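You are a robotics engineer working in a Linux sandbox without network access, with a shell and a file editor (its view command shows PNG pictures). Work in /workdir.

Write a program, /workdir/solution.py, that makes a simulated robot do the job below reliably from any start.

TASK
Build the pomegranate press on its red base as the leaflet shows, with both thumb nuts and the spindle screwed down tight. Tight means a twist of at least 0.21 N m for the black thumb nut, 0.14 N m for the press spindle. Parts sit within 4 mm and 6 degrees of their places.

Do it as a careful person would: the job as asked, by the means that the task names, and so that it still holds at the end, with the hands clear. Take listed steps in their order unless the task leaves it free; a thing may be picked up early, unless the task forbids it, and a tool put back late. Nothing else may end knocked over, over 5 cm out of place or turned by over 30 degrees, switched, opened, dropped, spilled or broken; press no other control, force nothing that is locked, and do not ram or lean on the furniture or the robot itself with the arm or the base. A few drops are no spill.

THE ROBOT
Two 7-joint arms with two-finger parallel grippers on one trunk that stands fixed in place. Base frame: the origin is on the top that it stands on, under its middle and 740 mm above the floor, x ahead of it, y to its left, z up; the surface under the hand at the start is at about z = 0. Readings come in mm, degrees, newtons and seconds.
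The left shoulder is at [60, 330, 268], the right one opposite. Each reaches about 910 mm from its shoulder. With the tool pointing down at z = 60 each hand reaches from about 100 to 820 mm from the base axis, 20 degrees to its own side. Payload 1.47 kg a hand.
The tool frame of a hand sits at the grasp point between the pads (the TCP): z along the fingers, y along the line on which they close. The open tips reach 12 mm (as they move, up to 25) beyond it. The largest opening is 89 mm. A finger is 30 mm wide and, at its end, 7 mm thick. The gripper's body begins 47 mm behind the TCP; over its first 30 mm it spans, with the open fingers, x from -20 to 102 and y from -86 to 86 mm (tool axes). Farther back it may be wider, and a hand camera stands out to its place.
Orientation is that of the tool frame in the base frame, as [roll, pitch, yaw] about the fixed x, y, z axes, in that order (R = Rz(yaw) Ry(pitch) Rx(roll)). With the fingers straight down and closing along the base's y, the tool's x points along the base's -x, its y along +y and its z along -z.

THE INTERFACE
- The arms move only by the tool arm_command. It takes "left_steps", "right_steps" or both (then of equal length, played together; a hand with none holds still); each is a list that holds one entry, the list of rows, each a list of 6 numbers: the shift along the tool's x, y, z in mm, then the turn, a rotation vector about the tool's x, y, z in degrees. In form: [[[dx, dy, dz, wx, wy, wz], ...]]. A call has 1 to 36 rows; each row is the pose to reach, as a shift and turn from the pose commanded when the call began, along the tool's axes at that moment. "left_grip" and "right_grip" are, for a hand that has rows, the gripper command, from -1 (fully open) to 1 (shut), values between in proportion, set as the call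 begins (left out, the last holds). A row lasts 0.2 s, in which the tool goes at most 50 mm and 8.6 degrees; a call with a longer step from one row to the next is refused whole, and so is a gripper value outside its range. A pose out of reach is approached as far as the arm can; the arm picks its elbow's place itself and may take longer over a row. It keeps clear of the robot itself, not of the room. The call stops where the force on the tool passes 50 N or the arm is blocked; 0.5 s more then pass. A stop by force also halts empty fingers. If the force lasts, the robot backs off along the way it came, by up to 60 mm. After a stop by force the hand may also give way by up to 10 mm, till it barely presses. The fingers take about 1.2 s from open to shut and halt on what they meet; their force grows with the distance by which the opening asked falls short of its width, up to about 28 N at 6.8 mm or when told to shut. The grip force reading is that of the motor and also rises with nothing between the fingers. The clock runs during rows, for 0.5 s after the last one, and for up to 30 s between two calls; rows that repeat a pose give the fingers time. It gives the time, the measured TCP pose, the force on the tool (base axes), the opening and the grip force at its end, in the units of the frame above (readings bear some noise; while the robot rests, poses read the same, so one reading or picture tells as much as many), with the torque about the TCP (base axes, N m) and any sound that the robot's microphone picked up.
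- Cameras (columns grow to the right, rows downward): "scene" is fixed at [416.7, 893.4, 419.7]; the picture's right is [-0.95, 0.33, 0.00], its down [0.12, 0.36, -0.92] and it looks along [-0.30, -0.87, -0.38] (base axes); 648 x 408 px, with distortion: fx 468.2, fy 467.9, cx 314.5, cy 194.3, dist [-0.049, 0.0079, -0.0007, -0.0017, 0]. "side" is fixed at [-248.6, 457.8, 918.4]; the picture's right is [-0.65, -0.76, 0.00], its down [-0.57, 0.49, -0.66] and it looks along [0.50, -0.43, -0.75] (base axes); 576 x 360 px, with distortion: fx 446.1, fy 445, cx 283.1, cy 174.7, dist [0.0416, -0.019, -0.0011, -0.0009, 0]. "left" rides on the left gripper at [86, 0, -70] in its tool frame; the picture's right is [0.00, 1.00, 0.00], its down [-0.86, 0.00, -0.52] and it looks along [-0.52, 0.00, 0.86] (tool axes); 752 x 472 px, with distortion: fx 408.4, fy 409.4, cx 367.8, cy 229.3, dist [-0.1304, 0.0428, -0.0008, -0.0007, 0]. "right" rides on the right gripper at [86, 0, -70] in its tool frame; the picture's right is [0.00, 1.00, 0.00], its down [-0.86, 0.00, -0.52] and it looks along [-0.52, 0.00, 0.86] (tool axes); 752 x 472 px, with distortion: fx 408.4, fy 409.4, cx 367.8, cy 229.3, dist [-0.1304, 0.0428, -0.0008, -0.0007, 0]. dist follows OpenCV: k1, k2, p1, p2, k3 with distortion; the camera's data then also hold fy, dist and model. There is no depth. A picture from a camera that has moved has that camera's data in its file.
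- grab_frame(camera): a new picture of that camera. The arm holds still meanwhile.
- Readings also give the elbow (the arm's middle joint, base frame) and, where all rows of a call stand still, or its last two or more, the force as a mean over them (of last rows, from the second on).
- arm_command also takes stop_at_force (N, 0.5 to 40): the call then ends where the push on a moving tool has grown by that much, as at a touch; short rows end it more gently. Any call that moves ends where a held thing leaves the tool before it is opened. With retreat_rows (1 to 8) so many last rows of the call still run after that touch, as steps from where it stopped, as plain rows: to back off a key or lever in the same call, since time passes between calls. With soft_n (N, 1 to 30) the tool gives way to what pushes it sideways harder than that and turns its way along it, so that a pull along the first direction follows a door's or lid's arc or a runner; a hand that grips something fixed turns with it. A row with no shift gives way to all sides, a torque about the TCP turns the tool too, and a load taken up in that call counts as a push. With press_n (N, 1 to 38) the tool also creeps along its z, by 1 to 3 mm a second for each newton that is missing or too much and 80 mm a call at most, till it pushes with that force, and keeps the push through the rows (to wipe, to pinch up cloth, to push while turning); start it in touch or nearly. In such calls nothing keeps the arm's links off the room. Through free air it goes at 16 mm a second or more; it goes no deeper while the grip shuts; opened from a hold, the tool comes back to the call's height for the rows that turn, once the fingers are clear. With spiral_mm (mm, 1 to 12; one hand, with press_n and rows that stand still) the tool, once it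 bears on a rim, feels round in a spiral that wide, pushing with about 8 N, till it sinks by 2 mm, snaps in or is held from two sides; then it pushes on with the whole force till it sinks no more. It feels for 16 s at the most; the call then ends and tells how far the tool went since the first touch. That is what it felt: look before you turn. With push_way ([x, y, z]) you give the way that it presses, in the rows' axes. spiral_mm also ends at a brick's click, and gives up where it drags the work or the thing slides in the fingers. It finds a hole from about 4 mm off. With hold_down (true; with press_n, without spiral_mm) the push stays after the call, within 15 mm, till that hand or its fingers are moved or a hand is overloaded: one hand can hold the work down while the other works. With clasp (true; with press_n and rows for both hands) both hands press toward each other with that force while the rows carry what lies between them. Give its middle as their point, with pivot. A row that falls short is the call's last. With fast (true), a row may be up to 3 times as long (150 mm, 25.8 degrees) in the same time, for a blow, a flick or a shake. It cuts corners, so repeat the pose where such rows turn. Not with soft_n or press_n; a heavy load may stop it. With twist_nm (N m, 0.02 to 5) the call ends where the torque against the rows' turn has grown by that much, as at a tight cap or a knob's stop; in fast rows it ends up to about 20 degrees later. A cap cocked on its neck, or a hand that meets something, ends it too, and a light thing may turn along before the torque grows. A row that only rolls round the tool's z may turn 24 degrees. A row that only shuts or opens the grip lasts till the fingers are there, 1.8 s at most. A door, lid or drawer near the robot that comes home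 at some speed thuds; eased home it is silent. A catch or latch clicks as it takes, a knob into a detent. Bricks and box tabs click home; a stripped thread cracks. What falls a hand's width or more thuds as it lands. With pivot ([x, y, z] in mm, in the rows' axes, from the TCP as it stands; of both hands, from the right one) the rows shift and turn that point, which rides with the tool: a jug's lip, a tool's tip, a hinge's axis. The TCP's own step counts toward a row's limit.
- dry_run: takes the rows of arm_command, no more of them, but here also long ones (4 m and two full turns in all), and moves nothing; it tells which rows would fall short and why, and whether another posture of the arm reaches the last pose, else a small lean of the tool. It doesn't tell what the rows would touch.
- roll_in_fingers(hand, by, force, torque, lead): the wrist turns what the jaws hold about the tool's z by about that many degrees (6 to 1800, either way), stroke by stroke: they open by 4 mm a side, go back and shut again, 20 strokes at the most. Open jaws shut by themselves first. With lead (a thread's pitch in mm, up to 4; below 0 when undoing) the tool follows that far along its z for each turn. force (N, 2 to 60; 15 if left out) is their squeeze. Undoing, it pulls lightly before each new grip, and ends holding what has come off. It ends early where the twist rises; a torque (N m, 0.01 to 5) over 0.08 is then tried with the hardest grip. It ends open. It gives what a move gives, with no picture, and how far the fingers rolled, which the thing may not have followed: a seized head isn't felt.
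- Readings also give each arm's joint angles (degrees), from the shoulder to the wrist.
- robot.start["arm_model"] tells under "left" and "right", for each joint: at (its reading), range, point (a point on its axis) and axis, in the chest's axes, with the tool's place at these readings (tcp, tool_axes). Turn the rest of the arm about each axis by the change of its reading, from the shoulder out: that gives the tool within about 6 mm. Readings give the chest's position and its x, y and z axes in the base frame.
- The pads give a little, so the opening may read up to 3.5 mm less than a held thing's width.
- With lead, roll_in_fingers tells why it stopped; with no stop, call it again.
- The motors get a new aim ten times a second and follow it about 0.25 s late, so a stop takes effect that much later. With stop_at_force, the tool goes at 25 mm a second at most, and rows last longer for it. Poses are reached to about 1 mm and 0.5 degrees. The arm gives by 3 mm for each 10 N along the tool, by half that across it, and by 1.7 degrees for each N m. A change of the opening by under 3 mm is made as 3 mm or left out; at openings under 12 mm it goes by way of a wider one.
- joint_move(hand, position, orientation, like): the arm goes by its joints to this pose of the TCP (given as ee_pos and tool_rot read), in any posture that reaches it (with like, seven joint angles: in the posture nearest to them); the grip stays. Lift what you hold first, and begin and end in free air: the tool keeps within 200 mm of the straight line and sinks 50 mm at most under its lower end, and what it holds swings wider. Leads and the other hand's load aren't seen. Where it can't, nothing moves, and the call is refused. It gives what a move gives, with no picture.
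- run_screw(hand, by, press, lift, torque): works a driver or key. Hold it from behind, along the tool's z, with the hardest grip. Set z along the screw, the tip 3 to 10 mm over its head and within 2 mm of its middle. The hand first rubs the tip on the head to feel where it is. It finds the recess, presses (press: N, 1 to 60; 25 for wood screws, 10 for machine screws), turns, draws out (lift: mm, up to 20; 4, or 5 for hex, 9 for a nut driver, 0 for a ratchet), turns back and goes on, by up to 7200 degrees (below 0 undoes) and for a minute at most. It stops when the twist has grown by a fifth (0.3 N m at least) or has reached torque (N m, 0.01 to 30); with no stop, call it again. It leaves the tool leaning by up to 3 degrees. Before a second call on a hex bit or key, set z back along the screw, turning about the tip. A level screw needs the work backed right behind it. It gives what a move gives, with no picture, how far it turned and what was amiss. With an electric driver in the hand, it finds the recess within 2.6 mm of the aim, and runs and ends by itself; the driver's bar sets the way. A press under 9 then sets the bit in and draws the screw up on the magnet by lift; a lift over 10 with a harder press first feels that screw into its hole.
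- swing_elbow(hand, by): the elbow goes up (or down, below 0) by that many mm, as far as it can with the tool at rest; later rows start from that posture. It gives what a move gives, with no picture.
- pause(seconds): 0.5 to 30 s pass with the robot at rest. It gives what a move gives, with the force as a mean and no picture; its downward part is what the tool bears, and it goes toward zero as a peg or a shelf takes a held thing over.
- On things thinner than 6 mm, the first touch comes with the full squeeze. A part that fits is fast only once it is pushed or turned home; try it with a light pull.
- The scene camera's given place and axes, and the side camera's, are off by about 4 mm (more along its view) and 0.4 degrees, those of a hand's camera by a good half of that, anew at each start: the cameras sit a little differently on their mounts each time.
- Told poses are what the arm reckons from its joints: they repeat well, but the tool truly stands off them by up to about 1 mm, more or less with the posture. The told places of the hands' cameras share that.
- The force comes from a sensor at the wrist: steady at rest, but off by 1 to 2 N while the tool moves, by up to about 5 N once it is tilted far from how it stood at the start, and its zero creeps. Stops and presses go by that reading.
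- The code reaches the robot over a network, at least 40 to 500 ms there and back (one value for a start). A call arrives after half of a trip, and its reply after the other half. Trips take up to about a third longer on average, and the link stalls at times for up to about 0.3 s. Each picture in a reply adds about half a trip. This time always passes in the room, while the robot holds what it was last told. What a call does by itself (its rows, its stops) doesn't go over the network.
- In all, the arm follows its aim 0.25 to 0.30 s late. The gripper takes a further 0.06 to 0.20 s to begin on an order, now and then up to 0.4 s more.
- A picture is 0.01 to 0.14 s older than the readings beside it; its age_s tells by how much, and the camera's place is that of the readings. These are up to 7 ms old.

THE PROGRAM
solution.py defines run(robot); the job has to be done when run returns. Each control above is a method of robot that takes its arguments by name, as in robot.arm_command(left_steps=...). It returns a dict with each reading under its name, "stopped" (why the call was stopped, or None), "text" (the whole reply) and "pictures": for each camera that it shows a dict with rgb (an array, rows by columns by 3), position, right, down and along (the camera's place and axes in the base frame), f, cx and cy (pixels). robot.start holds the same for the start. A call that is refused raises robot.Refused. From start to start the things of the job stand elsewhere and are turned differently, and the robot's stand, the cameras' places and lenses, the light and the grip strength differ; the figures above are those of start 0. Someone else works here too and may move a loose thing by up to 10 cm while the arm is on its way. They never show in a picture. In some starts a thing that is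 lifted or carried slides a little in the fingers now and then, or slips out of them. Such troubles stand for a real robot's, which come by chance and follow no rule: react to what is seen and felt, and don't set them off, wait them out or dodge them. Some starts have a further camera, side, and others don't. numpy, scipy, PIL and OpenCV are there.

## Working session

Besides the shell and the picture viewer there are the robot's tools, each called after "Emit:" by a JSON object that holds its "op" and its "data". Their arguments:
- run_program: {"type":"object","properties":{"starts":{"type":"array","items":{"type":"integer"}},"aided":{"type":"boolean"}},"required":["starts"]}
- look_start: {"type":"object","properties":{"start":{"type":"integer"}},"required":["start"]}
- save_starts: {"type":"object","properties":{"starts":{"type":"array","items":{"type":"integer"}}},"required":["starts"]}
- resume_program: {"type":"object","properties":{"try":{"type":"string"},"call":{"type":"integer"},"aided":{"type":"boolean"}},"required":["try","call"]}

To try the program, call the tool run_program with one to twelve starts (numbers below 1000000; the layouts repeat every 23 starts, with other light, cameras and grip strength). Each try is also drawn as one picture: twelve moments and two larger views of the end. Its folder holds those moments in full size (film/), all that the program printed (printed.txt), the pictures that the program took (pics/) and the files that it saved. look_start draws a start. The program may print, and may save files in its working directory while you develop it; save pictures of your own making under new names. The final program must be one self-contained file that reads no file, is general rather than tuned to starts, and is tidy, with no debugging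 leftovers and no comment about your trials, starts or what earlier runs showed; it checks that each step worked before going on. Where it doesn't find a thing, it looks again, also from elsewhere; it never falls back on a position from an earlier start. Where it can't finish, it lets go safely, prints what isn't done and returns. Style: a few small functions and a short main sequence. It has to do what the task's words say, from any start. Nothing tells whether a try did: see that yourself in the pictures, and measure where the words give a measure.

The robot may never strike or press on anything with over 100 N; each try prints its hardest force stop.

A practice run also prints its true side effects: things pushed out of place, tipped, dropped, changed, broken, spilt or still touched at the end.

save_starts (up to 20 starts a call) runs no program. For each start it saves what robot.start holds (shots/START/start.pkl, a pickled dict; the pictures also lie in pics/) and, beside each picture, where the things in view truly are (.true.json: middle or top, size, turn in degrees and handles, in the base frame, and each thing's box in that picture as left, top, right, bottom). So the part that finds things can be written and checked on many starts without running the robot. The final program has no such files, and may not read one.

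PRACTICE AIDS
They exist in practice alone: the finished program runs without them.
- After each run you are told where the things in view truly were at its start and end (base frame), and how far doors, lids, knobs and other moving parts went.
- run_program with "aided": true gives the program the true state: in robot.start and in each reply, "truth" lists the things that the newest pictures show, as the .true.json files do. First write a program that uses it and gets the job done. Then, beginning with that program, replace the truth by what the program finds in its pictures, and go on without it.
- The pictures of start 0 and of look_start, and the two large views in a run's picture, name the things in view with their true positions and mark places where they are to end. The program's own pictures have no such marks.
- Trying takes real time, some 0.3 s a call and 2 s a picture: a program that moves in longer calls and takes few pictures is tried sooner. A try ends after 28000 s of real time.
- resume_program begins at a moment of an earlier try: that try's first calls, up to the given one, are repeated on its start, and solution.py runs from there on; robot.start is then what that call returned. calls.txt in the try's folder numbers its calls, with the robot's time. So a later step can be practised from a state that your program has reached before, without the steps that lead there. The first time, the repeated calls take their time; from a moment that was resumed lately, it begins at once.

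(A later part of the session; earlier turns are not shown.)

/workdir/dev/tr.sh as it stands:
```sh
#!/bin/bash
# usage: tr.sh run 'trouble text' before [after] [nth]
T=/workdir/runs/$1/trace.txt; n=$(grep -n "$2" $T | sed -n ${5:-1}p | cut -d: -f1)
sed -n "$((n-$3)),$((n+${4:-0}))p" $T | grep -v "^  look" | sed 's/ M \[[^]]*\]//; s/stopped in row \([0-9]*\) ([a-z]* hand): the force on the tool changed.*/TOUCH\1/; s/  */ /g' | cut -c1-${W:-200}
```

```bash
cd /workdir && cut -c1-230 runs/017_start1/trace.txt | sed -n 1,110p
```

```text
  jump<use t=0.9 r [386.3 -65.1 289.9] -0.1 w 88.8 F [-0.1, 0.2, -0.2] M [-0.02, -0.01, -0.01] [38, -11, 1, 119, 0, 72, -141] 
  joints jump<use t=6.2 r [ 399.7 -520.   329.9] 60.2 w 88.8 F [0.0, 0.2, 0.0] M [-0.01, 0.01, 0.0] [-29, -17, 0, 118, 0, 79, 90] 
  jump<survey t=7.0 l [435.3 315.8 289.8] -0.1 w 88.8 F [-0.1, 0.0, -0.2] M [-0.01, -0.01, 0.0] [65, -34, -50, 125, -26, 80, -154] 
  joints jump<survey t=12.3 l [219.8 130.  300. ] -179.9 w 88.8 F [-0.1, 0.6, 0.3] M [-0.09, 0.01, -0.04] [69, -57, 2, 153, -22, 76, 74] 
  look 0 survey<fit_part [220.  129.9 300. ]
  joints jump<survey t=15.4 l [420.1 150.1 300.1] -180.0 w 88.8 F [-0.3, 0.3, 0.4] M [-0.05, -0.04, -0.02] [31, -31, 1, 141, -17, 49, 41] 
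  look 1 survey<fit_part [420.  150.1 300. ]
  joints jump<survey t=18.6 l [349.8 370.3 300. ] -179.9 w 88.8 F [-0.2, 0.5, 0.2] M [-0.06, -0.02, -0.03] [-10, -61, 0, 158, 5, 58, -12] 
  look 2 survey<fit_part [350.  370.1 300.1]
  joints jump<use t=22.3 l [164.  715.2 330.3] 165.0 w 88.8 F [-0.1, 0.2, 0.2] M [-0.02, -0.02, 0.0] [-74, -15, -1, 116, 0, 80, -90] 
  joints jump<survey t=25.1 r [219.5   0.6 300.4] 150.1 w 88.8 F [0.0, 0.0, 0.0] M [0.01, 0.01, 0.0] [75, -17, 3, 124, -23, 82, 113] 
  look 3 survey<fit_part [220.2   0.6 300.2]
  joints jump<survey t=28.5 r [418.8   0.1 299.8] 129.9 w 88.8 F [-0.1, 0.1, -0.1] M [-0.02, -0.02, -0.01] [61, 5, -7, 101, -24, 81, 109] 
  look 4 survey<fit_part [418.9   0.  299.7]
  joints jump<survey t=32.6 r [ 229.8 -199.7  299.8] 149.9 w 88.8 F [-0.1, 0.3, 0.1] M [-0.03, 0.0, -0.01] [63, -59, 2, 152, -23, 89, 95] 
  look 5 survey<fit_part [ 229.8 -199.6  299.8]
  joints jump<survey t=35.5 r [ 380.4 -300.3  300.4] 89.9 w 88.8 F [-0.1, 0.1, -0.4] M [-0.05, -0.02, -0.01] [20, -25, 2, 131, -23, 85, 116] 
  look 6 survey<fit_part [ 380.1 -299.8  300.4]
    fit find<find_press base q=0.77 [254.8 122.9  -0.6] yaw -90.4 tilt 0.0 moved [-0.2  0.4 -0.6] [-0.   0.   0.1] true-> [ 0.2 -0.9  2.1] tilt 0 yaw -90.0
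    fit find<survey funnel bridge q=0.90 [313.9 406.3  12.1] yaw -179.7 tilt 0.0 moved [ 0.1  1.3 -0.9] [-0.  -0.   0.3] true-> [ 0.1 -0.3  0.9] tilt 0 yaw 0.0
    fit find<survey crossbar q=0.84 [314.6 321.1  13.2] yaw -179.7 tilt 0.0 moved [-0.4  1.1 -0.8] [ 0.  -0.   0.3] true-> [ 0.4 -0.1  0.8] tilt 0 yaw 0.0
    fit find<survey drip spout q=0.93 [ 325.9 -228.2   10.8] yaw 180.0 tilt 0.0 moved [-0.3  0.6 -1.2] [-0.  0. -0.] true-> [0.1 0.2 1.2] tilt 0 yaw 179.0
    fit find<survey seed basket q=0.81 [196.4 -31.9  -0.5] yaw 180.0 tilt 0.0 moved [-1.1 -0.6 -0.5] [-0. -0. -0.] true-> [ 0.6 -0.1  0.5] tilt 0 yaw -173.0
    fit find<survey black spacer q=0.93 [ 426.5 -210.7    7.9] yaw -180.0 tilt 0.0 moved [ 0.2 -0.7 -1.1] [ 0. -0.  0.] true-> [ 0.5 -0.3  1.2] tilt 0 yaw 179.0
    fit find<survey black spacer q=0.85 [ 425.6 -263.7    8.6] yaw -180.0 tilt 0.0 moved [-0.6  0.1 -0.4] [ 0. -0.  0.] true-> [-0.6 -0.3  0.5] tilt 0 yaw 179.0
    fit find<survey brass spacer q=0.67 [ 423.3 -369.4    9. ] yaw -180.0 tilt 0.0 moved [-0.4 -0.6 -0. ] [-0.  0.  0.] true-> [-0.3 -0.6  0. ] tilt 0 yaw 179.0
    fit find<survey brass spacer q=0.73 [ 424.6 -316.6    9. ] yaw -180.0 tilt 0.0 moved [-0.4 -0.3 -0. ] [0. 0. 0.] true-> [-0.6 -0.4  0. ] tilt 0 yaw 179.0
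    fit find<survey plunger q=0.83 [115.1  58.4  -0.7] yaw 180.0 tilt 0.0 moved [ 0.1  0.9 -0.7] [-0. -0. -0.] true-> [-0.1 -0.4  0.7] tilt 0 yaw -170.0
    fit find<survey thumb nut q=0.86 [377.1 151.5  -0.5] yaw 180.0 tilt 0.0 moved [-0.4  0.3 -0.5] [-0.  0. -0.] true-> [-0.1 -0.5  0.8] tilt 0 yaw 162.0
    fit find<survey thumb nut q=0.83 [375.8  37.3  -0.7] yaw -180.0 tilt 0.0 moved [-0.5 -0.2 -0.7] [-0. -0.  0.] true-> [ 0.2 -0.3  1.1] tilt 0 yaw -160.0
    fit find<survey spindle q=0.61 [ 323.2 -343.2   10.9] yaw -91.6 tilt 0.0 moved [-0.6 -0.7 -1.1] [0.  0.  2.1] true-> [0.8 0.2 1.7] tilt 0 yaw -91.0
    fit find<survey juice beaker q=0.67 [  75.9 -189.7   -1.4] yaw -180.0 tilt 0.0 moved [-1.6 -1.  -1.4] [-0.  0. -0.] true-> [ 1.1 -0.3  1.4] tilt 0 yaw -153.0
    fit find<survey mill crown q=0.62 [365.  500.   -0.3] yaw -180.0 tilt 0.0 moved [-0.  -0.  -0.3] [-0.  0.  0.] 
    fit find<survey mill crown q=0.68 [269.6 500.4  -0.3] yaw -180.0 tilt 0.0 moved [-0.4  0.4 -0.3] [-0. -0.  0.] 
==  juice beaker right grasp yaw 150 lean 30 goal yaw 300
  joints jump<look_at_press t=72.0 r [254.  120.8 300.3] -0.3 w 88.8 F [0.0, 0.2, 0.1] M [-0.02, 0.0, 0.0] [66, 5, -3, 98, 8, 80, -118] 
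  look 7 look_at_press<inspect [254.  120.7 300.4]
    fit check_press<inspect base q=0.81 [255.7 122.5  -0. ] yaw -90.4 tilt 0.0 moved [ 0.9 -0.4 -0. ] [ 0.  -0.  -0.1] true-> [-0.7 -0.5  1.5] tilt 0 yaw -90.0
  joints jump<take t=75.8 r [  71.6 -186.7  289.5] -30.1 w 88.8 F [-0.2, 0.4, 0.0] M [-0.04, -0.03, -0.02] [115, -50, 1, 147, -16, 108, -36] 
  jump<take t=76.6 r [  71.1 -187.   275.7] -30.1 w 88.8 F [-0.3, 0.2, 0.2] M [-0.01, -0.01, 0.0] [115, -50, 1, 149, -16, 106, -35] 
  grip<take t=77.8 r [  71.1 -187.1  275.7] -30.1 w 72.0 F [-0.3, 0.2, 0.1] M [-0.01, -0.01, 0.0] [115, -50, 1, 149, -16, 106, -35] 
  take<run t=84.9 r [  71.3 -187.2  116.1] -30.1 w 72.0 F [-0.2, 0.1, 0.3] M [0.0, 0.01, 0.0] [114, -41, -1, 171, -18, 76, -28] 
  look 8 take<run [  71.2 -187.1  116.2]
    fit take<run juice beaker q=0.75 [  77.2 -190.6   -0.3] yaw 180.0 tilt 0.0 moved [ 1.3 -0.9  1.1] [ 0.  0. -0.] true-> [-0.2  0.6  0.3] tilt 0 yaw -153.0
  take<run t=88.6 r [  72.1 -187.8   73.3] -30.1 w 72.0 F [-0.3, 0.2, 0.3] M [0.0, 0.0, 0.0] [113, -33, -1, 175, -20, 64, -25] 
  look 9 take<run [  72.  -187.6   73.5]
    fit take<run juice beaker q=0.68 [  77.4 -190.4   -0.5] yaw 180.0 tilt 0.0 moved [ 0.2  0.2 -0.1] [-0. -0. -0.] true-> [-0.4  0.4  0.5] tilt 0 yaw -153.0
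  take<run t=91.7 r [  72.2 -187.4   45.3] -30.1 w 72.0 F [-0.2, 0.2, 0.2] M [-0.02, -0.01, -0.01] [111, -25, -1, 176, -23, 55, -22] 
  look 10 take<run [  72.1 -187.3   45.5]
    fit take<run juice beaker q=0.74 [  77.3 -190.3   -0.4] yaw 180.0 tilt 0.0 moved [-0.1  0.   0. ] [-0. -0.  0.] true-> [-0.3  0.3  0.4] tilt 0 yaw -153.0
  take<run t=93.9 r [  72.8 -186.8   45.6] -30.1 w 72.0 F [-0.1, 0.1, 0.4] M [0.01, 0.01, 0.0] [111, -25, -1, 176, -23, 55, -22] 
  grip<take t=95.8 r [  72.6 -187.5   45.4] -29.8 w 54.8 F [-0.4, 0.1, 0.5] M [-0.02, 0.0, -0.01] [111, -25, 0, 176, -23, 55, -22] 
  lift<run t=97.3 r [  72.4 -187.8   80.4] -29.8 w 54.8 F [-0.2, 0.2, -0.6] M [0.0, -0.01, -0.01] [114, -34, -2, 174, -20, 67, -25] 
  lift<run t=98.8 r [  72.3 -187.   110.9] -29.9 w 54.8 F [-0.2, 0.4, -0.6] M [-0.03, -0.01, -0.03] [114, -41, -1, 172, -19, 75, -28] 
  lift<run t=100.4 r [  72.5 -187.6  275.8] -30.0 w 54.8 F [-0.1, 0.3, -0.7] M [-0.03, -0.01, -0.02] [115, -51, 1, 149, -16, 106, -36] 
  look 11 measure<lift [  72.5 -187.4  275.9]
    fit measure<lift juice beaker q=0.80 [  77.4 -190.2  230. ] yaw -179.9 tilt 0.2 moved [-0.1  0.3  0.2] [-0.3  0.2  0. ] true-> [-1.4  0.2 -0. ] tilt 0 yaw -153.0
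  swing<carry t=106.6 r [248.7 122.9 276.6] -0.3 w 54.8 F [-0.2, 0.2, -0.4] M [-0.02, 0.01, -0.02] [114, -3, -34, 117, -35, 65, -84] 
  swing<carry t=107.5 r [248.8 123.  276.6] -0.3 w 54.8 F [0.0, 0.0, -0.5] M [0.0, 0.02, -0.01] [114, -3, -34, 117, -35, 65, -84] 
  look 12 measure<carry [248.8 122.9 276.6]
    fit measure<carry juice beaker q=0.81 [254.4 123.1 230.6] yaw -150.3 tilt 0.5 moved [-0.  -0.1 -0.1] [ 0. -0.  0.] true-> [-1.4  0.1  0.4] tilt 0 yaw -124.0
    fit carry<run base q=0.18 [257.1 122.1   0. ] yaw -150.7 tilt 0.0 moved [ 1.4 -0.4  0. ] [-0.   0.  -0.2] true-> [-2.1 -0.1  1.5] tilt 0 yaw -90.0
##### juice beaker: the press is not where it was 451
  put_back<fit_part t=110.3 r [248.8 122.9 276.6] -0.3 w 54.8 F [0.0, 0.0, -0.5] M [0.0, 0.02, 0.0] [114, -3, -34, 117, -35, 65, -84] 
  swing<put_back t=113.7 r [  71.8 -187.5  276.3] -30.1 w 54.8 F [-0.1, 0.3, -0.6] M [-0.02, 0.01, -0.02] [116, -51, 1, 149, -16, 107, -35] 
  swing<put_back t=114.5 r [  71.6 -187.   276.5] -30.2 w 54.8 F [-0.1, 0.1, -0.6] M [-0.01, 0.01, -0.01] [115, -50, 1, 149, -16, 107, -35] 
  put_back<fit_part t=122.3 r [  71.9 -187.5   95.9] -30.2 w 54.8 F [-0.2, 0.1, -0.5] M [-0.01, -0.02, -0.01] [114, -38, -2, 173, -19, 71, -26] 
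  put_back<fit_part t=125.3 r [  72.1 -187.4   45.6] -30.2 w 54.8 F [-0.4, 0.8, 0.8] M [-0.04, -0.02, -0.02] [111, -25, -1, 176, -23, 56, -22] stopped in row 2 (right hand): the force on the tool changed by as much as was asked; t
  grip<release t=126.5 r [  72.1 -187.4   45.5] -30.2 w 66.4 F [-0.1, 0.3, 0.1] M [-0.03, 0.0, -0.02] [111, -25, -1, 176, -23, 56, -22] 
  release<put_back t=127.6 r [  71.7 -187.4   75.5] -30.2 w 66.4 F [0.0, 0.4, 0.3] M [-0.04, 0.03, -0.03] [112, -33, -1, 174, -20, 65, -25] 
  release<put_back t=129.8 r [  71.4 -188.1  289.7] -30.2 w 66.4 F [0.0, 0.3, 0.0] M [-0.02, 0.0, -0.02] [114, -51, 2, 147, -16, 108, -37] 
  grip<release t=131.0 r [  71.4 -188.   289.7] -30.2 w 88.8 F [0.0, 0.2, 0.1] M [-0.02, 0.01, -0.02] [114, -50, 2, 147, -16, 108, -37] 
  joints jump<use t=134.8 r [ 399.8 -520.2  330.5] 59.9 w 88.8 F [0.1, 0.4, 0.1] M [-0.05, 0.02, 0.0] [-29, -18, 0, 118, 0, 79, 91] 
  joints jump<survey t=138.4 l [264.9 169.7 300.2] -180.0 w 88.8 F [-0.2, 0.6, 0.2] M [-0.09, -0.02, -0.04] [53, -62, 2, 156, -20, 72, 58] 
  look 13 survey<fit_part [265.2 169.8 300.3]
  joints jump<survey t=141.1 l [465.6 190.2 299.8] 179.8 w 88.8 F [-0.3, 0.7, 0.2] M [-0.09, -0.04, -0.04] [23, -27, 0, 139, -13, 45, 30] 
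  look 14 survey<fit_part [465.1 190.  300.1]
  joints jump<survey t=144.2 l [394.5 409.9 300.3] -179.8 w 88.8 F [-0.3, 0.3, 0.1] M [-0.04, -0.05, -0.02] [-17, -47, -1, 152, 9, 51, -21] 
  look 15 survey<fit_part [394.9 409.6 300.4]
  joints jump<use t=147.5 l [164.5 715.6 330.1] 164.9 w 88.8 F [-0.1, 0.3, 0.2] M [-0.05, -0.01, -0.02] [-74, -16, -1, 116, 0, 79, -90] 
  joints jump<survey t=150.3 r [264.3  40.1 299.7] 150.0 w 88.8 F [0.4, 0.0, 0.3] M [0.01, 0.06, -0.01] [71, -8, 3, 116, -24, 80, 110] 
  look 16 survey<fit_part [264.4  40.  299.7]
  joints jump<survey t=153.5 r [421.4   1.6 299.5] 129.8 w 88.8 F [0.0, 0.0, 0.2] M [0.03, 0.01, 0.0] [59, 6, -6, 101, -24, 81, 109] 
  jump<survey t=155.3 r [465.3  39.6 300.9] 129.8 w 88.8 F [-0.1, 0.2, 0.2] M [-0.02, 0.0, -0.01] [53, 17, 0, 86, -24, 84, 107] 
  look 17 survey<fit_part [465.   39.7 300.5]
  jump<survey t=157.6 r [421.3   0.5 299.9] 130.0 w 88.8 F [-0.1, 0.2, 0.3] M [0.0, 0.03, -0.01] [53, 5, 0, 101, -25, 81, 109] 
  joints jump<survey t=159.5 r [ 274.4 -160.2  300.5] 149.8 w 88.8 F [-0.1, 0.4, 0.3] M [-0.04, 0.01, -0.02] [56, -45, 2, 146, -24, 80, 92] 
  look 18 survey<fit_part [ 274.6 -159.9  300.6]
  joints jump<survey t=162.2 r [ 425.3 -261.6  301. ] 89.8 w 88.8 F [-0.3, 0.3, 0.1] M [-0.04, -0.04, 0.01] [24, -14, 1, 121, -22, 85, 119] 
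  look 19 survey<fit_part [ 425.4 -260.1  300.7]
    fit check_press<survey base q=0.79 [254.7 122.9  -0. ] yaw -90.4 tilt 0.0 moved [-1.   0.4 -0. ] [0.  0.  0.1] true-> [ 0.3 -0.9  1.5] tilt 0 yaw -90.0
    fit find<survey funnel bridge q=0.89 [313.8 405.8  12.5] yaw -179.6 tilt 0.0 moved [ 0.1  0.8 -0.5] [ 0.  -0.   0.4] true-> [0.2 0.2 0.5] tilt 0 yaw 0.0
    fit find<survey crossbar q=0.87 [314.5 320.9  13.6] yaw -179.6 tilt 0.0 moved [-0.5  0.9 -0.4] [-0.   0.   0.4] true-> [0.5 0.1 0.4] tilt 0 yaw 0.0
    fit find<survey drip spout q=0.95 [ 326.  -227.8   11.2] yaw 180.0 tilt 0.0 moved [-1.5 -0.3 -0.8] [ 0.  0. -0.] true-> [ 0.  -0.2  0.8] tilt 0 yaw 179.0
    fit find<survey seed basket q=0.77 [196.8 -31.8  -0.8] yaw 180.0 tilt 0.0 moved [-0.7 -0.6 -0.8] [-0. -0. -0.] true-> [ 0.2 -0.2  0.8] tilt 0 yaw -173.0
    fit find<survey black spacer q=0.92 [ 426.4 -210.2    8.4] yaw -180.0 tilt 0.0 moved [ 0.1 -0.2 -0.6] [ 0. -0.  0.] true-> [ 0.6 -0.8  0.7] tilt 0 yaw 179.0
    fit find<survey black spacer q=0.89 [ 425.4 -263.3    8.3] yaw -180.0 tilt 0.0 moved [ 0.4 -0.8 -0.7] [ 0. -0. -0.] true-> [-0.4 -0.7  0.8] tilt 0 yaw 179.0
    fit find<survey brass spacer q=0.54 [ 427.2 -318.9    9. ] yaw 180.0 tilt 0.0 moved [ 2.2 -2.7 -0. ] [ 0. -0. -0.] true-> [-3.2  1.9  0. ] tilt 0 yaw 179.0
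    fit find<survey brass spacer q=0.76 [ 423.4 -368.9    9. ] yaw -180.0 tilt 0.0 moved [-0.4 -0.1 -0. ] [-0. -0.  0.] true-> [-0.4 -1.1  0. ] tilt 0 yaw 179.0
    fit find<survey plunger q=0.83 [115.   58.2   0.1] yaw 180.0 tilt 0.0 moved [-1.2 -0.5  0.1] [-0. -0. -0.] true-> [-0.  -0.2 -0.1] tilt 0 yaw -170.0
    fit find<survey thumb nut q=0.84 [376.9 151.5  -0.1] yaw 180.0 tilt 0.0 moved [-0.6  0.2 -0.1] [-0.  0. -0.] true-> [ 0.1 -0.5  0.4] tilt 0 yaw 162.0
    fit find<survey thumb nut q=0.85 [375.6  37.3  -0.2] yaw -180.0 tilt 0.0 moved [-0.6 -0.2 -0.2] [-0. -0.  0.] true-> [ 0.4 -0.3  0.6] tilt 0 yaw -160.0
    fit find<survey spindle q=0.59 [ 323.3 -343.    11. ] yaw -91.8 tilt 0.0 moved [-0.4 -1.8 -1. ] [-0.  -0.   1.9] true-> [0.7 0.  1.7] tilt 0 yaw -91.0
    fit find<survey juice beaker q=0.63 [  75.9 -189.5   -0.9] yaw -180.0 tilt 0.0 moved [-0.4 -0.7 -0.9] [0. 0. 0.] true-> [ 0.1 -0.5  0.9] tilt 0 yaw -153.0
    fit find<survey mill crown q=0.68 [269.8 499.7  -0.5] yaw -180.0 tilt 0.0 moved [-0.2 -0.3 -0.5] [-0. -0.  0.] 
    fit find<survey mill crown q=0.66 [365.  499.8  -0.4] yaw -180.0 tilt 0.0 moved [-0.   1.  -0.4] [-0.  0.  0.] 
==  juice beaker right grasp yaw 150 lean 30 goal yaw 120
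  joints jump<look_at_press t=199.9 r [253.  120.  299.6] -0.5 w 88.8 F [0.2, 0.0, 0.1] M [0.0, 0.03, -0.01] [62, 5, 2, 99, 7, 80, -117] 
  look 20 look_at_press<inspect [253.1 120.  299.6]
    fit check_press<inspect base q=0.80 [255.8 122.   -0. ] yaw -90.5 tilt 0.0 moved [ 1.1 -0.8 -0. ] [ 0.  -0.  -0.1] true-> [-0.8 -0.   1.5] tilt 0 yaw -90.0
```

```bash
cd /workdir && grep -h 'fit carry\|carrying' runs/017_start*/trace.txt | cut -c1-200 | head -80; grep -h 'fit carry' runs/016_start*/trace.txt | grep base | cut -c1-200 | head -40
```

```text
    fit carry<run base q=0.18 [257.1 122.1   0. ] yaw -150.7 tilt 0.0 moved [ 1.4 -0.4  0. ] [-0.   0.  -0.2] true-> [-2.1 -0.1  1.5] tilt 0 yaw -90.0
    fit carry<run base q=0.17 [255.8 121.9   0. ] yaw 29.6 tilt 0.0 moved [ 0.1 -0.1  0. ] [ 0.  -0.   0.1] true-> [-0.8  0.1  1.5] tilt 0 yaw -90.0
    fit carry<run base q=0.17 [256.7 123.1   0. ] yaw 59.7 tilt 0.0 moved [0.6 0.6 0. ] [ 0.  -0.   0.2] true-> [-1.7 -1.1  1.5] tilt 0 yaw -90.0
    fit carry<run base q=0.15 [256.1 122.2  -0. ] yaw -120.7 tilt 0.0 moved [ 0.3  0.1 -0. ] [-0.  -0.  -0.3] true-> [-1.1 -0.2  1.5] tilt 0 yaw -90.0
    fit carry<run base q=0.20 [255.  122.2  -0. ] yaw 139.6 tilt 0.0 moved [-0.9  0.1 -0. ] [0.  0.  0.1] true-> [ 0.  -0.2  1.5] tilt 0 yaw -90.0
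##### juice beaker: carrying it was stopped 1933
    fit carry<run base q=0.21 [303.  147.3  -0. ] yaw -176.0 tilt 0.0 moved [ 5.1 -0.7 -0. ] [-0.   0.   0.3] true-> [-6.   0.7  1.5] tilt 0 yaw -96.0
    fit carry<run base q=0.13 [297.3 147.9  -0. ] yaw -125.4 tilt 0.0 moved [-0.3 -0.1 -0. ] [ 0. -0.  1.] true-> [-0.3  0.1  1.5] tilt 0 yaw -96.0
    fit carry<run base q=0.17 [298.  147.7  -0. ] yaw 133.6 tilt 0.0 moved [-0.1 -0.3 -0. ] [-0.  0.  0.] true-> [-1.   0.3  1.5] tilt 0 yaw -96.0
    fit carry<run base q=0.16 [297.9 150.1   0. ] yaw -46.8 tilt 0.0 moved [0.2 2.1 0. ] [-0.  -0.  -0.5] true-> [-0.9 -2.1  1.5] tilt 0 yaw -96.0
    fit carry<run base q=0.15 [298.3 149.   -0. ] yaw -126.0 tilt 0.0 moved [ 0.6  1.  -0. ] [ 0.  -0.   0.4] true-> [-1.3 -1.   1.5] tilt 0 yaw -96.0
    fit carry<run base q=0.24 [303.8 146.5  -0. ] yaw -176.1 tilt 0.0 moved [ 5.8 -1.6 -0. ] [-0.   0.   0.3] true-> [-6.8  1.5  1.5] tilt 0 yaw -96.0
    fit carry<run base q=0.08 [244.7 139.9  -0. ] yaw 178.9 tilt 0.0 moved [ 0.1 -0.5 -0. ] [0.  0.  0.2] true-> [-1.7  1.1  1.5] tilt 0 yaw -91.0
    fit carry<run base q=0.16 [244.5 143.   -0. ] yaw 158.7 tilt 0.0 moved [-0.   2.3 -0. ] [ 0. -0.  0.] true-> [-1.5 -2.   1.5] tilt 0 yaw -91.0
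    fit carry<run base q=0.13 [245.  139.2   0. ] yaw -21.4 tilt 0.0 moved [ 0.4 -1.2  0. ] [ 0.  -0.  -0.2] true-> [-2.   1.8  1.5] tilt 0 yaw -91.0
    fit carry<run base q=0.17 [244.3 142.7   0. ] yaw 158.5 tilt 0.0 moved [-0.3  2.2  0. ] [ 0.  -0.  -0.3] true-> [-1.3 -1.7  1.5] tilt 0 yaw -91.0
    fit carry<run base q=0.34 [242.5 139.1  -0. ] yaw 80.2 tilt 0.0 moved [-1.8 -1.3 -0. ] [ 0.  -0.   1.5] true-> [0.5 1.9 1.5] tilt 0 yaw -91.0
    fit carry<run base q=0.12 [243.9 138.8   0. ] yaw -141.4 tilt 0.0 moved [-0.3 -1.7  0. ] [-0.  -0.  -0.1] true-> [-0.9  2.2  1.5] tilt 0 yaw -91.0
    fit carry<run base q=0.19 [250.4  96.1  -0. ] yaw -153.9 tilt 0.0 moved [-0.6 -0.5 -0. ] [ 0. -0.  0.] true-> [0.6 0.9 1.5] tilt 0 yaw -84.0
    fit carry<run base q=0.24 [251.2  97.6  -0. ] yaw 25.7 tilt 0.0 moved [ 0.3  0.9 -0. ] [-0.  -0.  -0.3] true-> [-0.2 -0.6  1.5] tilt 0 yaw -84.0
    fit carry<run base q=0.19 [251.5  95.1  -0. ] yaw -133.5 tilt 0.0 moved [ 0.6 -1.1 -0. ] [-0.  -0.   0.4] true-> [-0.5  1.9  1.5] tilt 0 yaw -84.0
    fit carry<run base q=0.22 [250.2  96.9  -0. ] yaw 46.0 tilt 0.0 moved [-0.6  0.5 -0. ] [ 0.   0.  -0.1] true-> [0.8 0.1 1.5] tilt 0 yaw -84.0
    fit carry<run base q=0.18 [252.   97.9   0. ] yaw -103.4 tilt 0.0 moved [1.1 1.3 0. ] [ 0.  -0.   0.6] true-> [-1.  -0.9  1.5] tilt 0 yaw -84.0
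    fit carry<run base q=0.14 [270.1 128.4  -0. ] yaw 156.7 tilt 0.0 moved [ 0.  0. -0.] [-0. -0. -0.] true-> [-0.1 -0.4  1.5] tilt 0 yaw -93.0
    fit carry<run base q=0.19 [241.2 108.6  -0. ] yaw -115.3 tilt 0.0 moved [-0.2  1.3 -0. ] [-0.  -0.  -0.3] true-> [-0.2 -0.6  1.5] tilt 0 yaw -95.0
    fit carry<run base q=0.17 [242.9 104.2  -0. ] yaw 125.3 tilt 0.0 moved [ 1.6 -3.2 -0. ] [ 0.  -0.   0.3] true-> [-1.9  3.8  1.5] tilt 0 yaw -95.0
    fit carry<run base q=0.23 [240.4 108.5   0. ] yaw -54.6 tilt 0.0 moved [-1.1  1.2  0. ] [0.  0.  0.3] true-> [ 0.6 -0.5  1.5] tilt 0 yaw -95.0
    fit carry<run base q=0.19 [241.9 107.7   0. ] yaw -115.3 tilt 0.0 moved [0.3 0.1 0. ] [ 0.   0.  -0.3] true-> [-0.9  0.3  1.5] tilt 0 yaw -95.0
    fit carry<run base q=0.19 [241.7 106.8  -0. ] yaw 134.3 tilt 0.0 moved [ 0.4 -0.6 -0. ] [ 0.   0.  -0.7] true-> [-0.7  1.2  1.5] tilt 0 yaw -95.0
    fit carry<run base q=0.31 [241.6 107.7   0. ] yaw 77.5 tilt 0.0 moved [0.4 0.2 0. ] [-0.  -0.   2.5] true-> [-0.6  0.3  1.5] tilt 0 yaw -95.0
##### juice beaker: carrying it was stopped 450
##### juice beaker: carrying it was stopped 775
    fit carry<run base q=0.18 [241.9 103.1  -0. ] yaw -143.2 tilt 0.0 moved [-3.8 -0.2 -0. ] [ 0.  -0.   0.3] true-> [3.1 0.9 1.5] tilt 0 yaw -84.0
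    fit carry<run base q=0.16 [241.  102.6   0. ] yaw 36.4 tilt 0.0 moved [-4.5 -0.6  0. ] [ 0.   0.  -0.1] true-> [4.  1.4 1.5] tilt 0 yaw -84.0
    fit carry<run base q=0.17 [242.7 103.9  -0. ] yaw -143.1 tilt 0.0 moved [-3.   0.6 -0. ] [ 0.  -0.   0.4] true-> [2.3 0.1 1.5] tilt 0 yaw -84.0
    fit carry<run base q=0.15 [243.1 104.1   0. ] yaw 36.1 tilt 0.0 moved [-2.5  0.8  0. ] [-0.   0.  -0.3] true-> [ 1.9 -0.1  1.5] tilt 0 yaw -84.0
    fit carry<run base q=0.19 [241.1 137.9  -0. ] yaw 46.5 tilt 0.0 moved [-0.4  0.4 -0. ] [-0.  -0.  -0.1] true-> [-0.1  0.1  1.5] tilt 0 yaw -93.0
    fit carry<run base q=0.10 [242.9 137.4  -0. ] yaw 126.3 tilt 0.0 moved [ 1.4 -0.1 -0. ] [ 0.  -0.  -0.3] true-> [-1.9  0.6  1.5] tilt 0 yaw -93.0
    fit carry<run base q=0.11 [239.1 138.6   0. ] yaw -54.3 tilt 0.0 moved [-2.4  1.2  0. ] [-0.   0.  -0.9] true-> [ 1.9 -0.6  1.5] tilt 0 yaw -93.0
    fit carry<run base q=0.14 [241.4 136.8  -0. ] yaw 36.8 tilt 0.0 moved [-0.1 -0.9 -0. ] [-0.   0.   0.2] true-> [-0.4  1.2  1.5] tilt 0 yaw -93.0
    fit carry<run base q=0.12 [242.6 139.3  -0. ] yaw 47.2 tilt 0.0 moved [ 1.   1.6 -0. ] [-0.  -0.   0.6] true-> [-1.6 -1.3  1.5] tilt 0 yaw -93.0
    fit carry<run base q=0.09 [241.4 138.7   0. ] yaw -172.8 tilt 0.0 moved [-0.4  1.   0. ] [ 0.  -0.   0.5] true-> [-0.4 -0.7  1.5] tilt 0 yaw -93.0
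    fit carry<run base q=0.17 [309.  171.2   0. ] yaw -121.1 tilt 0.0 moved [0.9 0.4 0. ] [ 0.  -0.  -0.4] true-> [-1.  -1.2  1.5] tilt 0 yaw -101.0
    fit carry<run base q=0.16 [308.8 173.    0. ] yaw 120.9 tilt 0.0 moved [0.7 2.2 0. ] [ 0.  -0.   1.6] true-> [-0.8 -3.   1.5] tilt 0 yaw -101.0
    fit carry<run base q=0.33 [307.5 173.    0. ] yaw 179.9 tilt 0.0 moved [-0.7  2.1  0. ] [-0.  -0.   0.7] true-> [ 0.5 -3.   1.5] tilt 0 yaw -101.0
    fit carry<run base q=0.20 [310.1 170.7   0. ] yaw -60.1 tilt 0.0 moved [1.9 0.1 0. ] [0.  0.  0.6] true-> [-2.1 -0.7  1.5] tilt 0 yaw -101.0
    fit carry<run base q=0.15 [307.7 170.9  -0. ] yaw 129.1 tilt 0.0 moved [ 0.5 -0.  -0. ] [ 0.   0.  -0.1] true-> [ 0.3 -0.9  1.5] tilt 0 yaw -101.0
    fit carry<run base q=0.21 [240.5 111.   -0. ] yaw 63.2 tilt 0.0 moved [-3.  -1.5 -0. ] [-0.  -0.  -1.4] true-> [3.5 2.  1.5] tilt 0 yaw -95.0
    fit carry<run base q=0.11 [243.  112.6  -0. ] yaw -115.5 tilt 0.0 moved [-1.   0.2 -0. ] [-0.   0.  -0.1] true-> [1.  0.4 1.5] tilt 0 yaw -95.0
    fit carry<run base q=0.16 [241.4 114.1  -0. ] yaw 93.9 tilt 0.0 moved [-2.5  1.6 -0. ] [-0.   0.  -0.6] true-> [ 2.6 -1.1  1.5] tilt 0 yaw -95.0
    fit carry<run base q=0.13 [245.5 114.9  -0. ] yaw -4.5 tilt 0.0 moved [ 1.8  2.  -0. ] [-0.  0.  1.] true-> [-1.5 -1.9  1.5] tilt 0 yaw -95.0
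    fit carry<run base q=0.12 [244.2 112.8   0. ] yaw -115.3 tilt 0.0 moved [ 0.7 -0.   0. ] [ 0.  -0.   0.2] true-> [-0.2  0.2  1.5] tilt 0 yaw -95.0
    fit carry<run base q=0.15 [243.7 112.7  -0. ] yaw 64.2 tilt 0.0 moved [-0.2 -0.2 -0. ] [-0.   0.  -0.3] true-> [0.3 0.2 1.5] tilt 0 yaw -95.0
    fit carry<run base q=0.84 [256.3  90.2  -0. ] yaw -100.7 tilt 0.0 moved [ 0.3 -0.  -0. ] [ 0.  0. -0.] true-> [-0.3 -0.2  1.5] tilt 0 yaw -101.0
    fit carry<run rod q=0.57 [268.7 167.4   0. ] yaw 39.3 tilt 0.0 moved [-2.   0.9  0. ] [-0. -0. -0.] 
    fit carry<run rod q=0.61 [240.2  14.2   0. ] yaw 29.4 tilt 0.0 moved [-1.8  0.5  0. ] [-0. -0. -0.] 
    fit carry<run base q=0.81 [255.4  90.3  -0. ] yaw -100.9 tilt 0.0 moved [-0.9  0.3 -0. ] [ 0. -0. -0.] true-> [ 0.6 -0.3  1.5] tilt 0 yaw -101.0
##### drip spout: carrying it was stopped 807
    fit carry<run base q=0.10 [239.3 118.   -0. ] yaw -68.2 tilt 0.0 moved [-1.8  1.6 -0. ] [-0.   0.  -0.3] true-> [ 1.7 -1.   1.5] tilt 0 yaw -88.0
    fit carry<run base q=0.10 [241.3 114.7   0. ] yaw 110.6 tilt 0.0 moved [ 0.2 -1.3  0. ] [-0.   0.  -1.5] true-> [-0.3  2.3  1.5] tilt 0 yaw -88.0
    fit carry<run base q=0.11 [239.6 117.9   0. ] yaw -67.9 tilt 0.0 moved [-1.5  1.6  0. ] [-0.  -0.   0.1] true-> [ 1.4 -0.9  1.5] tilt 0 yaw -88.0
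    fit carry<run base q=0.09 [241.1 116.2   0. ] yaw 112.1 tilt 0.0 moved [-0.  -0.1  0. ] [0. 0. 0.] true-> [-0.1  0.8  1.5] tilt 0 yaw -88.0
    fit carry<run base q=0.10 [239.5 115.8   0. ] yaw 71.1 tilt 0.0 moved [-1.6 -0.9  0. ] [-0.   0.  -0.9] true-> [1.5 1.2 1.5] tilt 0 yaw -88.0
    fit carry<run base q=0.09 [240.1 117.5  -0. ] yaw -68.4 tilt 0.0 moved [-0.8  1.3 -0. ] [-0.   0.  -0.5] true-> [ 0.9 -0.5  1.5] tilt 0 yaw -88.0
    fit carry<run base q=0.83 [237.  92.  -0.] yaw -88.9 tilt 0.0 moved [ 0.4 -0.  -0. ] [-0. -0. -0.] true-> [-1.   1.   1.5] tilt 0 yaw -89.0
    fit carry<run base q=0.83 [235.9  92.6  -0. ] yaw -88.7 tilt 0.0 moved [-1.   0.4  0. ] [0.  0.  0.2] true-> [0.1 0.4 1.5] tilt 0 yaw -89.0
    fit carry<run base q=0.70 [235.5  92.7  -0. ] yaw -89.1 tilt 0.0 moved [-1.3  0.5  0. ] [ 0.  -0.  -0.2] true-> [0.5 0.3 1.5] tilt 0 yaw -89.0
    fit carry<run base q=0.84 [236.4  93.3  -0. ] yaw -89.0 tilt 0.0 moved [-0.6  0.5 -0. ] [ 0. -0.  0.] true-> [-0.4 -0.3  1.5] tilt 0 yaw -89.0
    fit carry<run base q=0.84 [235.9  91.6  -0. ] yaw -89.1 tilt 0.0 moved [-0.8 -0.5 -0. ] [-0.   0.  -0.3] true-> [0.1 1.4 1.5] tilt 0 yaw -89.0
    fit carry<run base q=0.89 [236.5  91.7  -0. ] yaw -88.9 tilt 0.0 moved [-0.1 -0.7 -0. ] [-0.  0.  0.] true-> [-0.5  1.3  1.5] tilt 0 yaw -89.0
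    fit carry<run base q=0.82 [236.   92.7  -0. ] yaw -89.0 tilt 0.0 moved [-0.8  0.5 -0. ] [ 0.  -0.  -0.1] true-> [0.1 0.3 1.5] tilt 0 yaw -89.0
    fit carry<run base q=0.90 [236.6  92.7  -0. ] yaw -88.9 tilt 0.0 moved [-0.1  0.6 -0. ] [-0. -0. -0.] true-> [-0.6  0.3  1.5] tilt 0 yaw -89.0
    fit carry<run base q=0.84 [235.6  93.3  -0. ] yaw -89.0 tilt 0.0 moved [-1.7  1.3 -0. ] [-0.   0.  -0.1] true-> [ 0.4 -0.3  1.5] tilt 0 yaw -89.0
    fit carry<run base q=0.74 [236.9  92.3  -0. ] yaw -89.0 tilt 0.0 moved [-0.3 -0.   0. ] [ 0.  -0.  -0.1] true-> [-0.9  0.7  1.5] tilt 0 yaw -89.0
    fit carry<run base q=0.75 [236.8  87.   -0. ] yaw -89.0 tilt 0.0 moved [-2.8 -5.6 -0. ] [ 0.  -0.  -0.2] true-> [-0.8  6.   1.5] tilt 0 yaw -89.0
    fit carry<run base q=0.74 [235.8  92.   -0. ] yaw -88.9 tilt 0.0 moved [-3.9 -0.8 -0. ] [-0.   0.  -0.1] true-> [0.2 1.  1.5] tilt 0 yaw -89.0
    fit carry<run base q=0.94 [240.   92.3  -0. ] yaw -88.9 tilt 0.0 moved [-0.   0.4 -0. ] [ 0.  -0.   0.1] true-> [-4.  -0.3  1.5] tilt 0 yaw -89.0
    fit carry<run base q=0.93 [238.9  91.8  -0. ] yaw -89.9 tilt 0.0 moved [ 0.6  0.2 -0. ] [ 0.  -0.  -0.1] true-> [-2.9  0.2  1.5] tilt 0 yaw -89.0
    fit carry<run base q=0.95 [238.5  91.7  -0. ] yaw -89.8 tilt 0.0 moved [ 1.2 -0.6 -0. ] [ 0.  -0.  -0.8] true-> [-2.5  1.3  1.5] tilt 0 yaw -89.0
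    fit carry<run base q=0.93 [238.7  91.6  -0. ] yaw -89.9 tilt 0.0 moved [ 1.1 -0.2 -0. ] [ 0.  -0.  -0.9] true-> [-2.7  1.4  1.5] tilt 0 yaw -89.0
    fit carry<run base q=0.96 [239.7  92.   -0. ] yaw -88.9 tilt 0.0 moved [ 2. -0. -0.] [ 0.  -0.   0.1] true-> [-3.7  1.   1.5] tilt 0 yaw -89.0
    fit carry<run base q=0.78 [374.9 129.4  -0. ] yaw -89.7 tilt 0.0 moved [-0.1  0.  -0. ] [-0.   0.  -0.1] true-> [0.1 0.6 1.5] tilt 0 yaw -90.0
    fit carry<run base q=0.68 [374.5 130.7  -0. ] yaw -89.7 tilt 0.0 moved [-0.5  1.1  0. ] [ 0.  -0.   0.1] true-> [ 0.5 -0.7  1.5] tilt 0 yaw -90.0
    fit carry<run base q=0.75 [373.6 130.   -0. ] yaw -89.8 tilt 0.0 moved [-1.4  0.4  0. ] [ 0.  -0.  -0.1] true-> [ 1.4 -0.   1.5] tilt 0 yaw -90.0
    fit carry<run base q=0.77 [375.2 130.3  -0. ] yaw -89.9 tilt 0.0 moved [-0.1  0.5 -0. ] [-0.   0.  -0.1] true-> [-0.2 -0.3  1.5] tilt 0 yaw -90.0
    fit carry<run base q=0.70 [374.5 129.4  -0. ] yaw -89.7 tilt 0.0 moved [-1.1 -0.6 -0. ] [ 0.  -0.   0.1] true-> [0.5 0.6 1.5] tilt 0 yaw -90.0
    fit carry<run base q=0.83 [375.  129.1  -0. ] yaw -89.6 tilt 0.0 moved [-0.4 -0.9 -0. ] [0.  0.  0.2] true-> [-0.   0.9  1.5] tilt 0 yaw -90.0
    fit carry<run base q=0.81 [375.  129.7  -0. ] yaw -89.6 tilt 0.0 moved [-0.4 -0.3 -0. ] [-0.  -0.   0.1] true-> [-0.   0.3  1.5] tilt 0 yaw -90.0
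    fit carry<run base q=0.87 [375.1 130.3  -0. ] yaw -89.6 tilt 0.0 moved [-0.2  0.8 -0. ] [0.  0.  0.1] true-> [-0.1 -0.3  1.5] tilt 0 yaw -90.0
    fit carry<run base q=0.75 [374.8 130.4  -0. ] yaw -89.9 tilt 0.0 moved [-0.4  0.6 -0. ] [ 0.   0.  -0.3] true-> [ 0.2 -0.4  1.5] tilt 0 yaw -90.0
    fit carry<run base q=0.93 [375.  129.8  -0. ] yaw -89.7 tilt 0.0 moved [-1.1 -0.4 -0. ] [ 0.  -0.  -0.1] true-> [0.  0.2 1.5] tilt 0 yaw -90.0
    fit carry<run base q=0.78 [375.6 128.4  -0. ] yaw -89.7 tilt 0.0 moved [-0.7 -1.9 -0. ] [-0. -0. -0.] true-> [-0.6  1.6  1.5] tilt 0 yaw -90.0
    fit carry<run base q=0.80 [374.8 128.9  -0. ] yaw -89.7 tilt 0.0 moved [-3.8 -1.4 -0. ] [0. 0. 0.] true-> [0.2 1.1 1.5] tilt 0 yaw -90.0
    fit carry<run base q=0.79 [376.6 129.6  -0. ] yaw -89.9 tilt 0.0 moved [ 1.1 -0.3 -0. ] [ 0.  -0.  -0.2] true-> [-1.6  0.4  1.5] tilt 0 yaw -90.0
    fit carry<run base q=0.75 [266.9 111.2  -0. ] yaw -88.7 tilt 0.0 moved [ 0.4  0.1 -0. ] [-0. -0.  0.] true-> [ 0.1 -0.2  1.5] tilt 0 yaw -89.0
    fit carry<run base q=0.79 [266.4 111.7  -0. ] yaw -88.6 tilt 0.0 moved [-0.4  0.8  0. ] [0.  0.  0.1] true-> [ 0.6 -0.7  1.5] tilt 0 yaw -89.0
    fit carry<run base q=0.77 [266.5 111.7  -0. ] yaw -89.1 tilt 0.0 moved [-0.   0.8  0. ] [ 0.  -0.  -0.3] true-> [ 0.5 -0.7  1.5] tilt 0 yaw -89.0
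    fit carry<run base q=0.80 [266.8 112.1  -0. ] yaw -88.9 tilt 0.0 moved [-0.4  1.3 -0. ] [ 0.   0.  -0.1] true-> [ 0.2 -1.1  1.5] tilt 0 yaw -89.0
    fit carry<run base q=0.79 [266.3 111.3  -0. ] yaw -88.9 tilt 0.0 moved [-0.5  0.3 -0. ] [-0.   0.  -0.2] true-> [ 0.7 -0.3  1.5] tilt 0 yaw -89.0
    fit carry<run base q=0.81 [267.2 112.   -0. ] yaw -89.0 tilt 0.0 moved [ 0.3  1.  -0. ] [ 0.  -0.  -0.2] true-> [-0.2 -1.   1.5] tilt 0 yaw -89.0
    fit carry<run base q=0.81 [266.5 111.7  -0. ] yaw -88.9 tilt 0.0 moved [-0.5  0.5 -0. ] [0.  0.  0.1] true-> [ 0.5 -0.7  1.5] tilt 0 yaw -89.0
    fit carry<run base q=0.84 [267.4 111.2  -0. ] yaw -88.7 tilt 0.0 moved [ 0.6 -0.1 -0. ] [ 0. -0.  0.] true-> [-0.4 -0.2  1.5] tilt 0 yaw -89.0
    fit carry<run base q=0.81 [267.3 111.6  -0. ] yaw -88.9 tilt 0.0 moved [ 0.4  0.4 -0. ] [ 0.  -0.  -0.1] true-> [-0.3 -0.6  1.5] tilt 0 yaw -89.0
    fit carry<run base q=0.94 [267.  111.4  -0. ] yaw -89.1 tilt 0.0 moved [-0.2  0.2 -0. ] [ 0.  -0.  -0.1] true-> [-0.  -0.4  1.5] tilt 0 yaw -89.0
```

```bash
cd /workdir && for s in 1 2 7; do echo "--- $s"; W=260 dev/tr.sh 017_start$s 'carrying it was stopped' 8 6; done
```

```text
--- 1
 grip<take t=742.6 r [ 71.2 -185.4 46.3] -29.6 w 54.8 F [0.3, 0.3, 0.3] [110, -24, 1, 175, -22, 55, -22] 
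 lift<run t=744.0 r [ 71.2 -185.9 81.6] -29.5 w 54.8 F [0.3, 0.3, -1.0] [113, -34, -1, 174, -20, 66, -25] 
 lift<run t=745.4 r [ 71.1 -185.5 111.4] -29.6 w 54.8 F [0.4, 0.3, -0.7] [114, -41, 0, 172, -18, 75, -28] 
 lift<run t=747.0 r [ 71.3 -186.4 276.1] -29.7 w 54.8 F [0.4, 0.4, -0.5] [114, -51, 2, 149, -16, 106, -36] 
 fit measure<lift juice beaker q=0.79 [ 76.5 -189. 229.5] yaw -179.6 tilt 0.1 moved [ 0.1 -0. -0.6] [-0. 0. 0.] true-> [-0.5 0.1 0.5] tilt 0 yaw -154.0
["right hand out of reach, approached as far as the arm can: row 4 (row 4: the arm would meet the robot's body; short by 36.0 mm and 0.0 degrees)"]
 swing<carry t=750.9 r [ 78.5 -87.9 276.3] -29.6 w 54.8 F [0.4, 0.0, -0.6] [112, -31, -4, 138, -22, 96, -39] OUT OF REACH
##### juice beaker: carrying it was stopped 1933
 put_back<fit_part t=751.7 r [ 78.4 -88. 276.4] -29.6 w 54.8 F [0.3, 0.0, -0.6] [112, -31, -4, 138, -22, 96, -39] 
 swing<put_back t=753.1 r [ 71.3 -185.1 275.5] -30.1 w 54.8 F [0.6, 0.3, -0.6] [114, -50, 1, 149, -16, 106, -36] 
 swing<put_back t=754.0 r [ 71.3 -184.9 275.7] -30.1 w 54.8 F [0.5, 0.3, -0.4] [114, -50, 1, 149, -16, 106, -36] 
 put_back<fit_part t=761.8 r [ 71.5 -185.9 96.6] -30.1 w 54.8 F [0.3, 0.3, -0.3] [113, -38, -1, 173, -19, 71, -26] 
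 put_back<fit_part t=764.8 r [ 70.6 -184.8 46.4] -30.1 w 54.8 F [-0.1, 0.2, 1.1] [111, -24, 0, 175, -22, 55, -22] TOUCH2
 grip<release t=766.0 r [ 70.6 -184.8 46.3] -30.1 w 66.4 F [0.4, 0.2, 0.2] [111, -24, 0, 175, -22, 55, -22] 
--- 2
 grip<take t=107.4 r [ 60.7 -197. 45.9] -30.0 w 56.2 F [-0.1, 0.5, 0.4] [113, -26, 2, 176, -19, 56, -21] 
 lift<run t=109.1 r [ 60.5 -197.2 80.3] -30.0 w 56.2 F [-0.5, 0.0, -1.1] [116, -36, 1, 175, -17, 68, -24] 
 lift<run t=110.8 r [ 60.3 -197.2 110.6] -30.0 w 56.2 F [0.1, 0.0, -0.8] [116, -42, 1, 172, -15, 76, -26] 
 lift<run t=112.8 r [ 60.5 -197.2 275.8] -30.0 w 56.2 F [0.0, -0.2, -0.9] [117, -52, 2, 149, -14, 108, -33] 
 fit measure<lift juice beaker q=0.85 [ 65.4 -200.3 229.5] yaw 180.0 tilt 0.1 moved [-0. -0. -0.2] [ 0. -0. 0.] true-> [-0.5 0.3 0.5] tilt 0 yaw -162.0
["right hand out of reach, approached as far as the arm can: row 4 (row 4: the arm would meet the robot's body; short by 26.0 mm and 0.0 degrees)"]
 swing<carry t=117.5 r [ 61.1 -99.3 275.9] -30.0 w 56.2 F [0.0, 0.0, -0.4] [115, -32, -3, 138, -20, 97, -36] OUT OF REACH
##### juice beaker: carrying it was stopped 450
 put_back<fit_part t=118.7 r [ 61. -99.6 275.9] -30.0 w 56.2 F [0.0, -0.1, -0.6] [115, -32, -3, 138, -20, 97, -36] 
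 swing<put_back t=120.4 r [ 60. -198. 275.3] -29.9 w 56.2 F [0.2, 0.3, -1.0] [118, -52, 2, 150, -14, 108, -33] 
 swing<put_back t=121.5 r [ 60. -197.6 275.6] -30.0 w 56.2 F [0.0, -0.2, -0.7] [117, -52, 2, 149, -14, 108, -33] 
 put_back<fit_part t=129.6 r [ 60.3 -198.1 96.1] -30.0 w 56.2 F [0.1, -0.3, -0.8] [116, -40, 1, 174, -16, 72, -24] 
 put_back<fit_part t=132.9 r [ 60. -197.7 45.9] -30.0 w 56.2 F [0.0, 0.0, 0.2] [114, -26, 2, 176, -19, 56, -20] TOUCH2
 grip<release t=134.5 r [ 60. -197.7 45.8] -30.0 w 65.9 F [0.2, 0.1, -0.3] [114, -26, 2, 176, -19, 56, -20] 
--- 7
 take<run t=381.0 r [ 274.7 -213.9 62.8] 170.1 w 75.6 F [0.1, 0.2, -0.2] [26, -27, 3, 173, 3, 33, 37] 
 grip<take t=382.9 r [ 274.7 -213.9 63. ] 170.1 w 59.5 F [0.1, 0.0, 0.2] [26, -27, 3, 173, 3, 33, 36] 
 lift<run t=384.4 r [ 274.9 -213.4 97.8] 170.1 w 59.5 F [0.0, 0.1, -0.2] [26, -35, 3, 171, 3, 44, 36] 
 lift<run t=385.6 r [ 275.5 -213.2 127.5] 170.1 w 59.5 F [0.1, 0.1, -0.3] [27, -40, 2, 168, 1, 52, 37] 
 lift<run t=387.2 r [ 274.8 -213.9 280.3] 170.0 w 59.3 F [-0.1, 0.0, -0.3] [26, -48, 2, 147, 1, 81, 37] 
 fit measure<lift drip spout q=0.85 [ 275.4 -213.3 229.8] yaw -180.0 tilt 0.0 moved [ 0.3 -0.1 -0.4] [ 0.1 -0. 0. ] true-> [ 0.6 -0.7 0.2] tilt 0 yaw 178.0
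 swing<carry t=390.9 r [ 301.8 -120.2 280.5] 149.2 w 15.1 F [-0.1, 0.2, -0.2] [23, -32, 14, 137, 8, 75, 64] stopped in row 4 (right hand): the held thing left the tool; the commanded pose is now the measured one
##### drip spout: carrying it was stopped 807
 grip<release t=392.7 r [ 301.9 -120.3 280.4] 149.1 w 69.6 F [0.3, 0.0, 0.0] [23, -32, 14, 137, 8, 75, 64] 
 release<put_back t=393.8 r [ 302. -120.4 310.3] 149.1 w 69.6 F [-0.1, 0.0, 0.1] [23, -32, 14, 132, 7, 80, 64] 
 release<put_back t=394.6 r [ 302. -120.4 310.4] 149.1 w 69.6 F [-0.1, 0.0, 0.0] [23, -32, 14, 132, 7, 80, 64] 
 grip<release t=396.0 r [ 302. -120.4 310.3] 149.1 w 88.8 F [-0.1, 0.2, -0.1] [23, -32, 14, 132, 7, 80, 64] 
 joints jump<use t=398.1 r [ 399.4 -520.5 329.9] 60.1 w 88.8 F [0.1, 0.3, 0.0] [-29, -18, 0, 118, 0, 80, 91] 
 joints jump<survey t=401.8 l [264.6 169.4 300.1] 180.0 w 88.8 F [-0.1, 0.0, -0.2] [53, -62, 2, 156, -19, 71, 58] 
```

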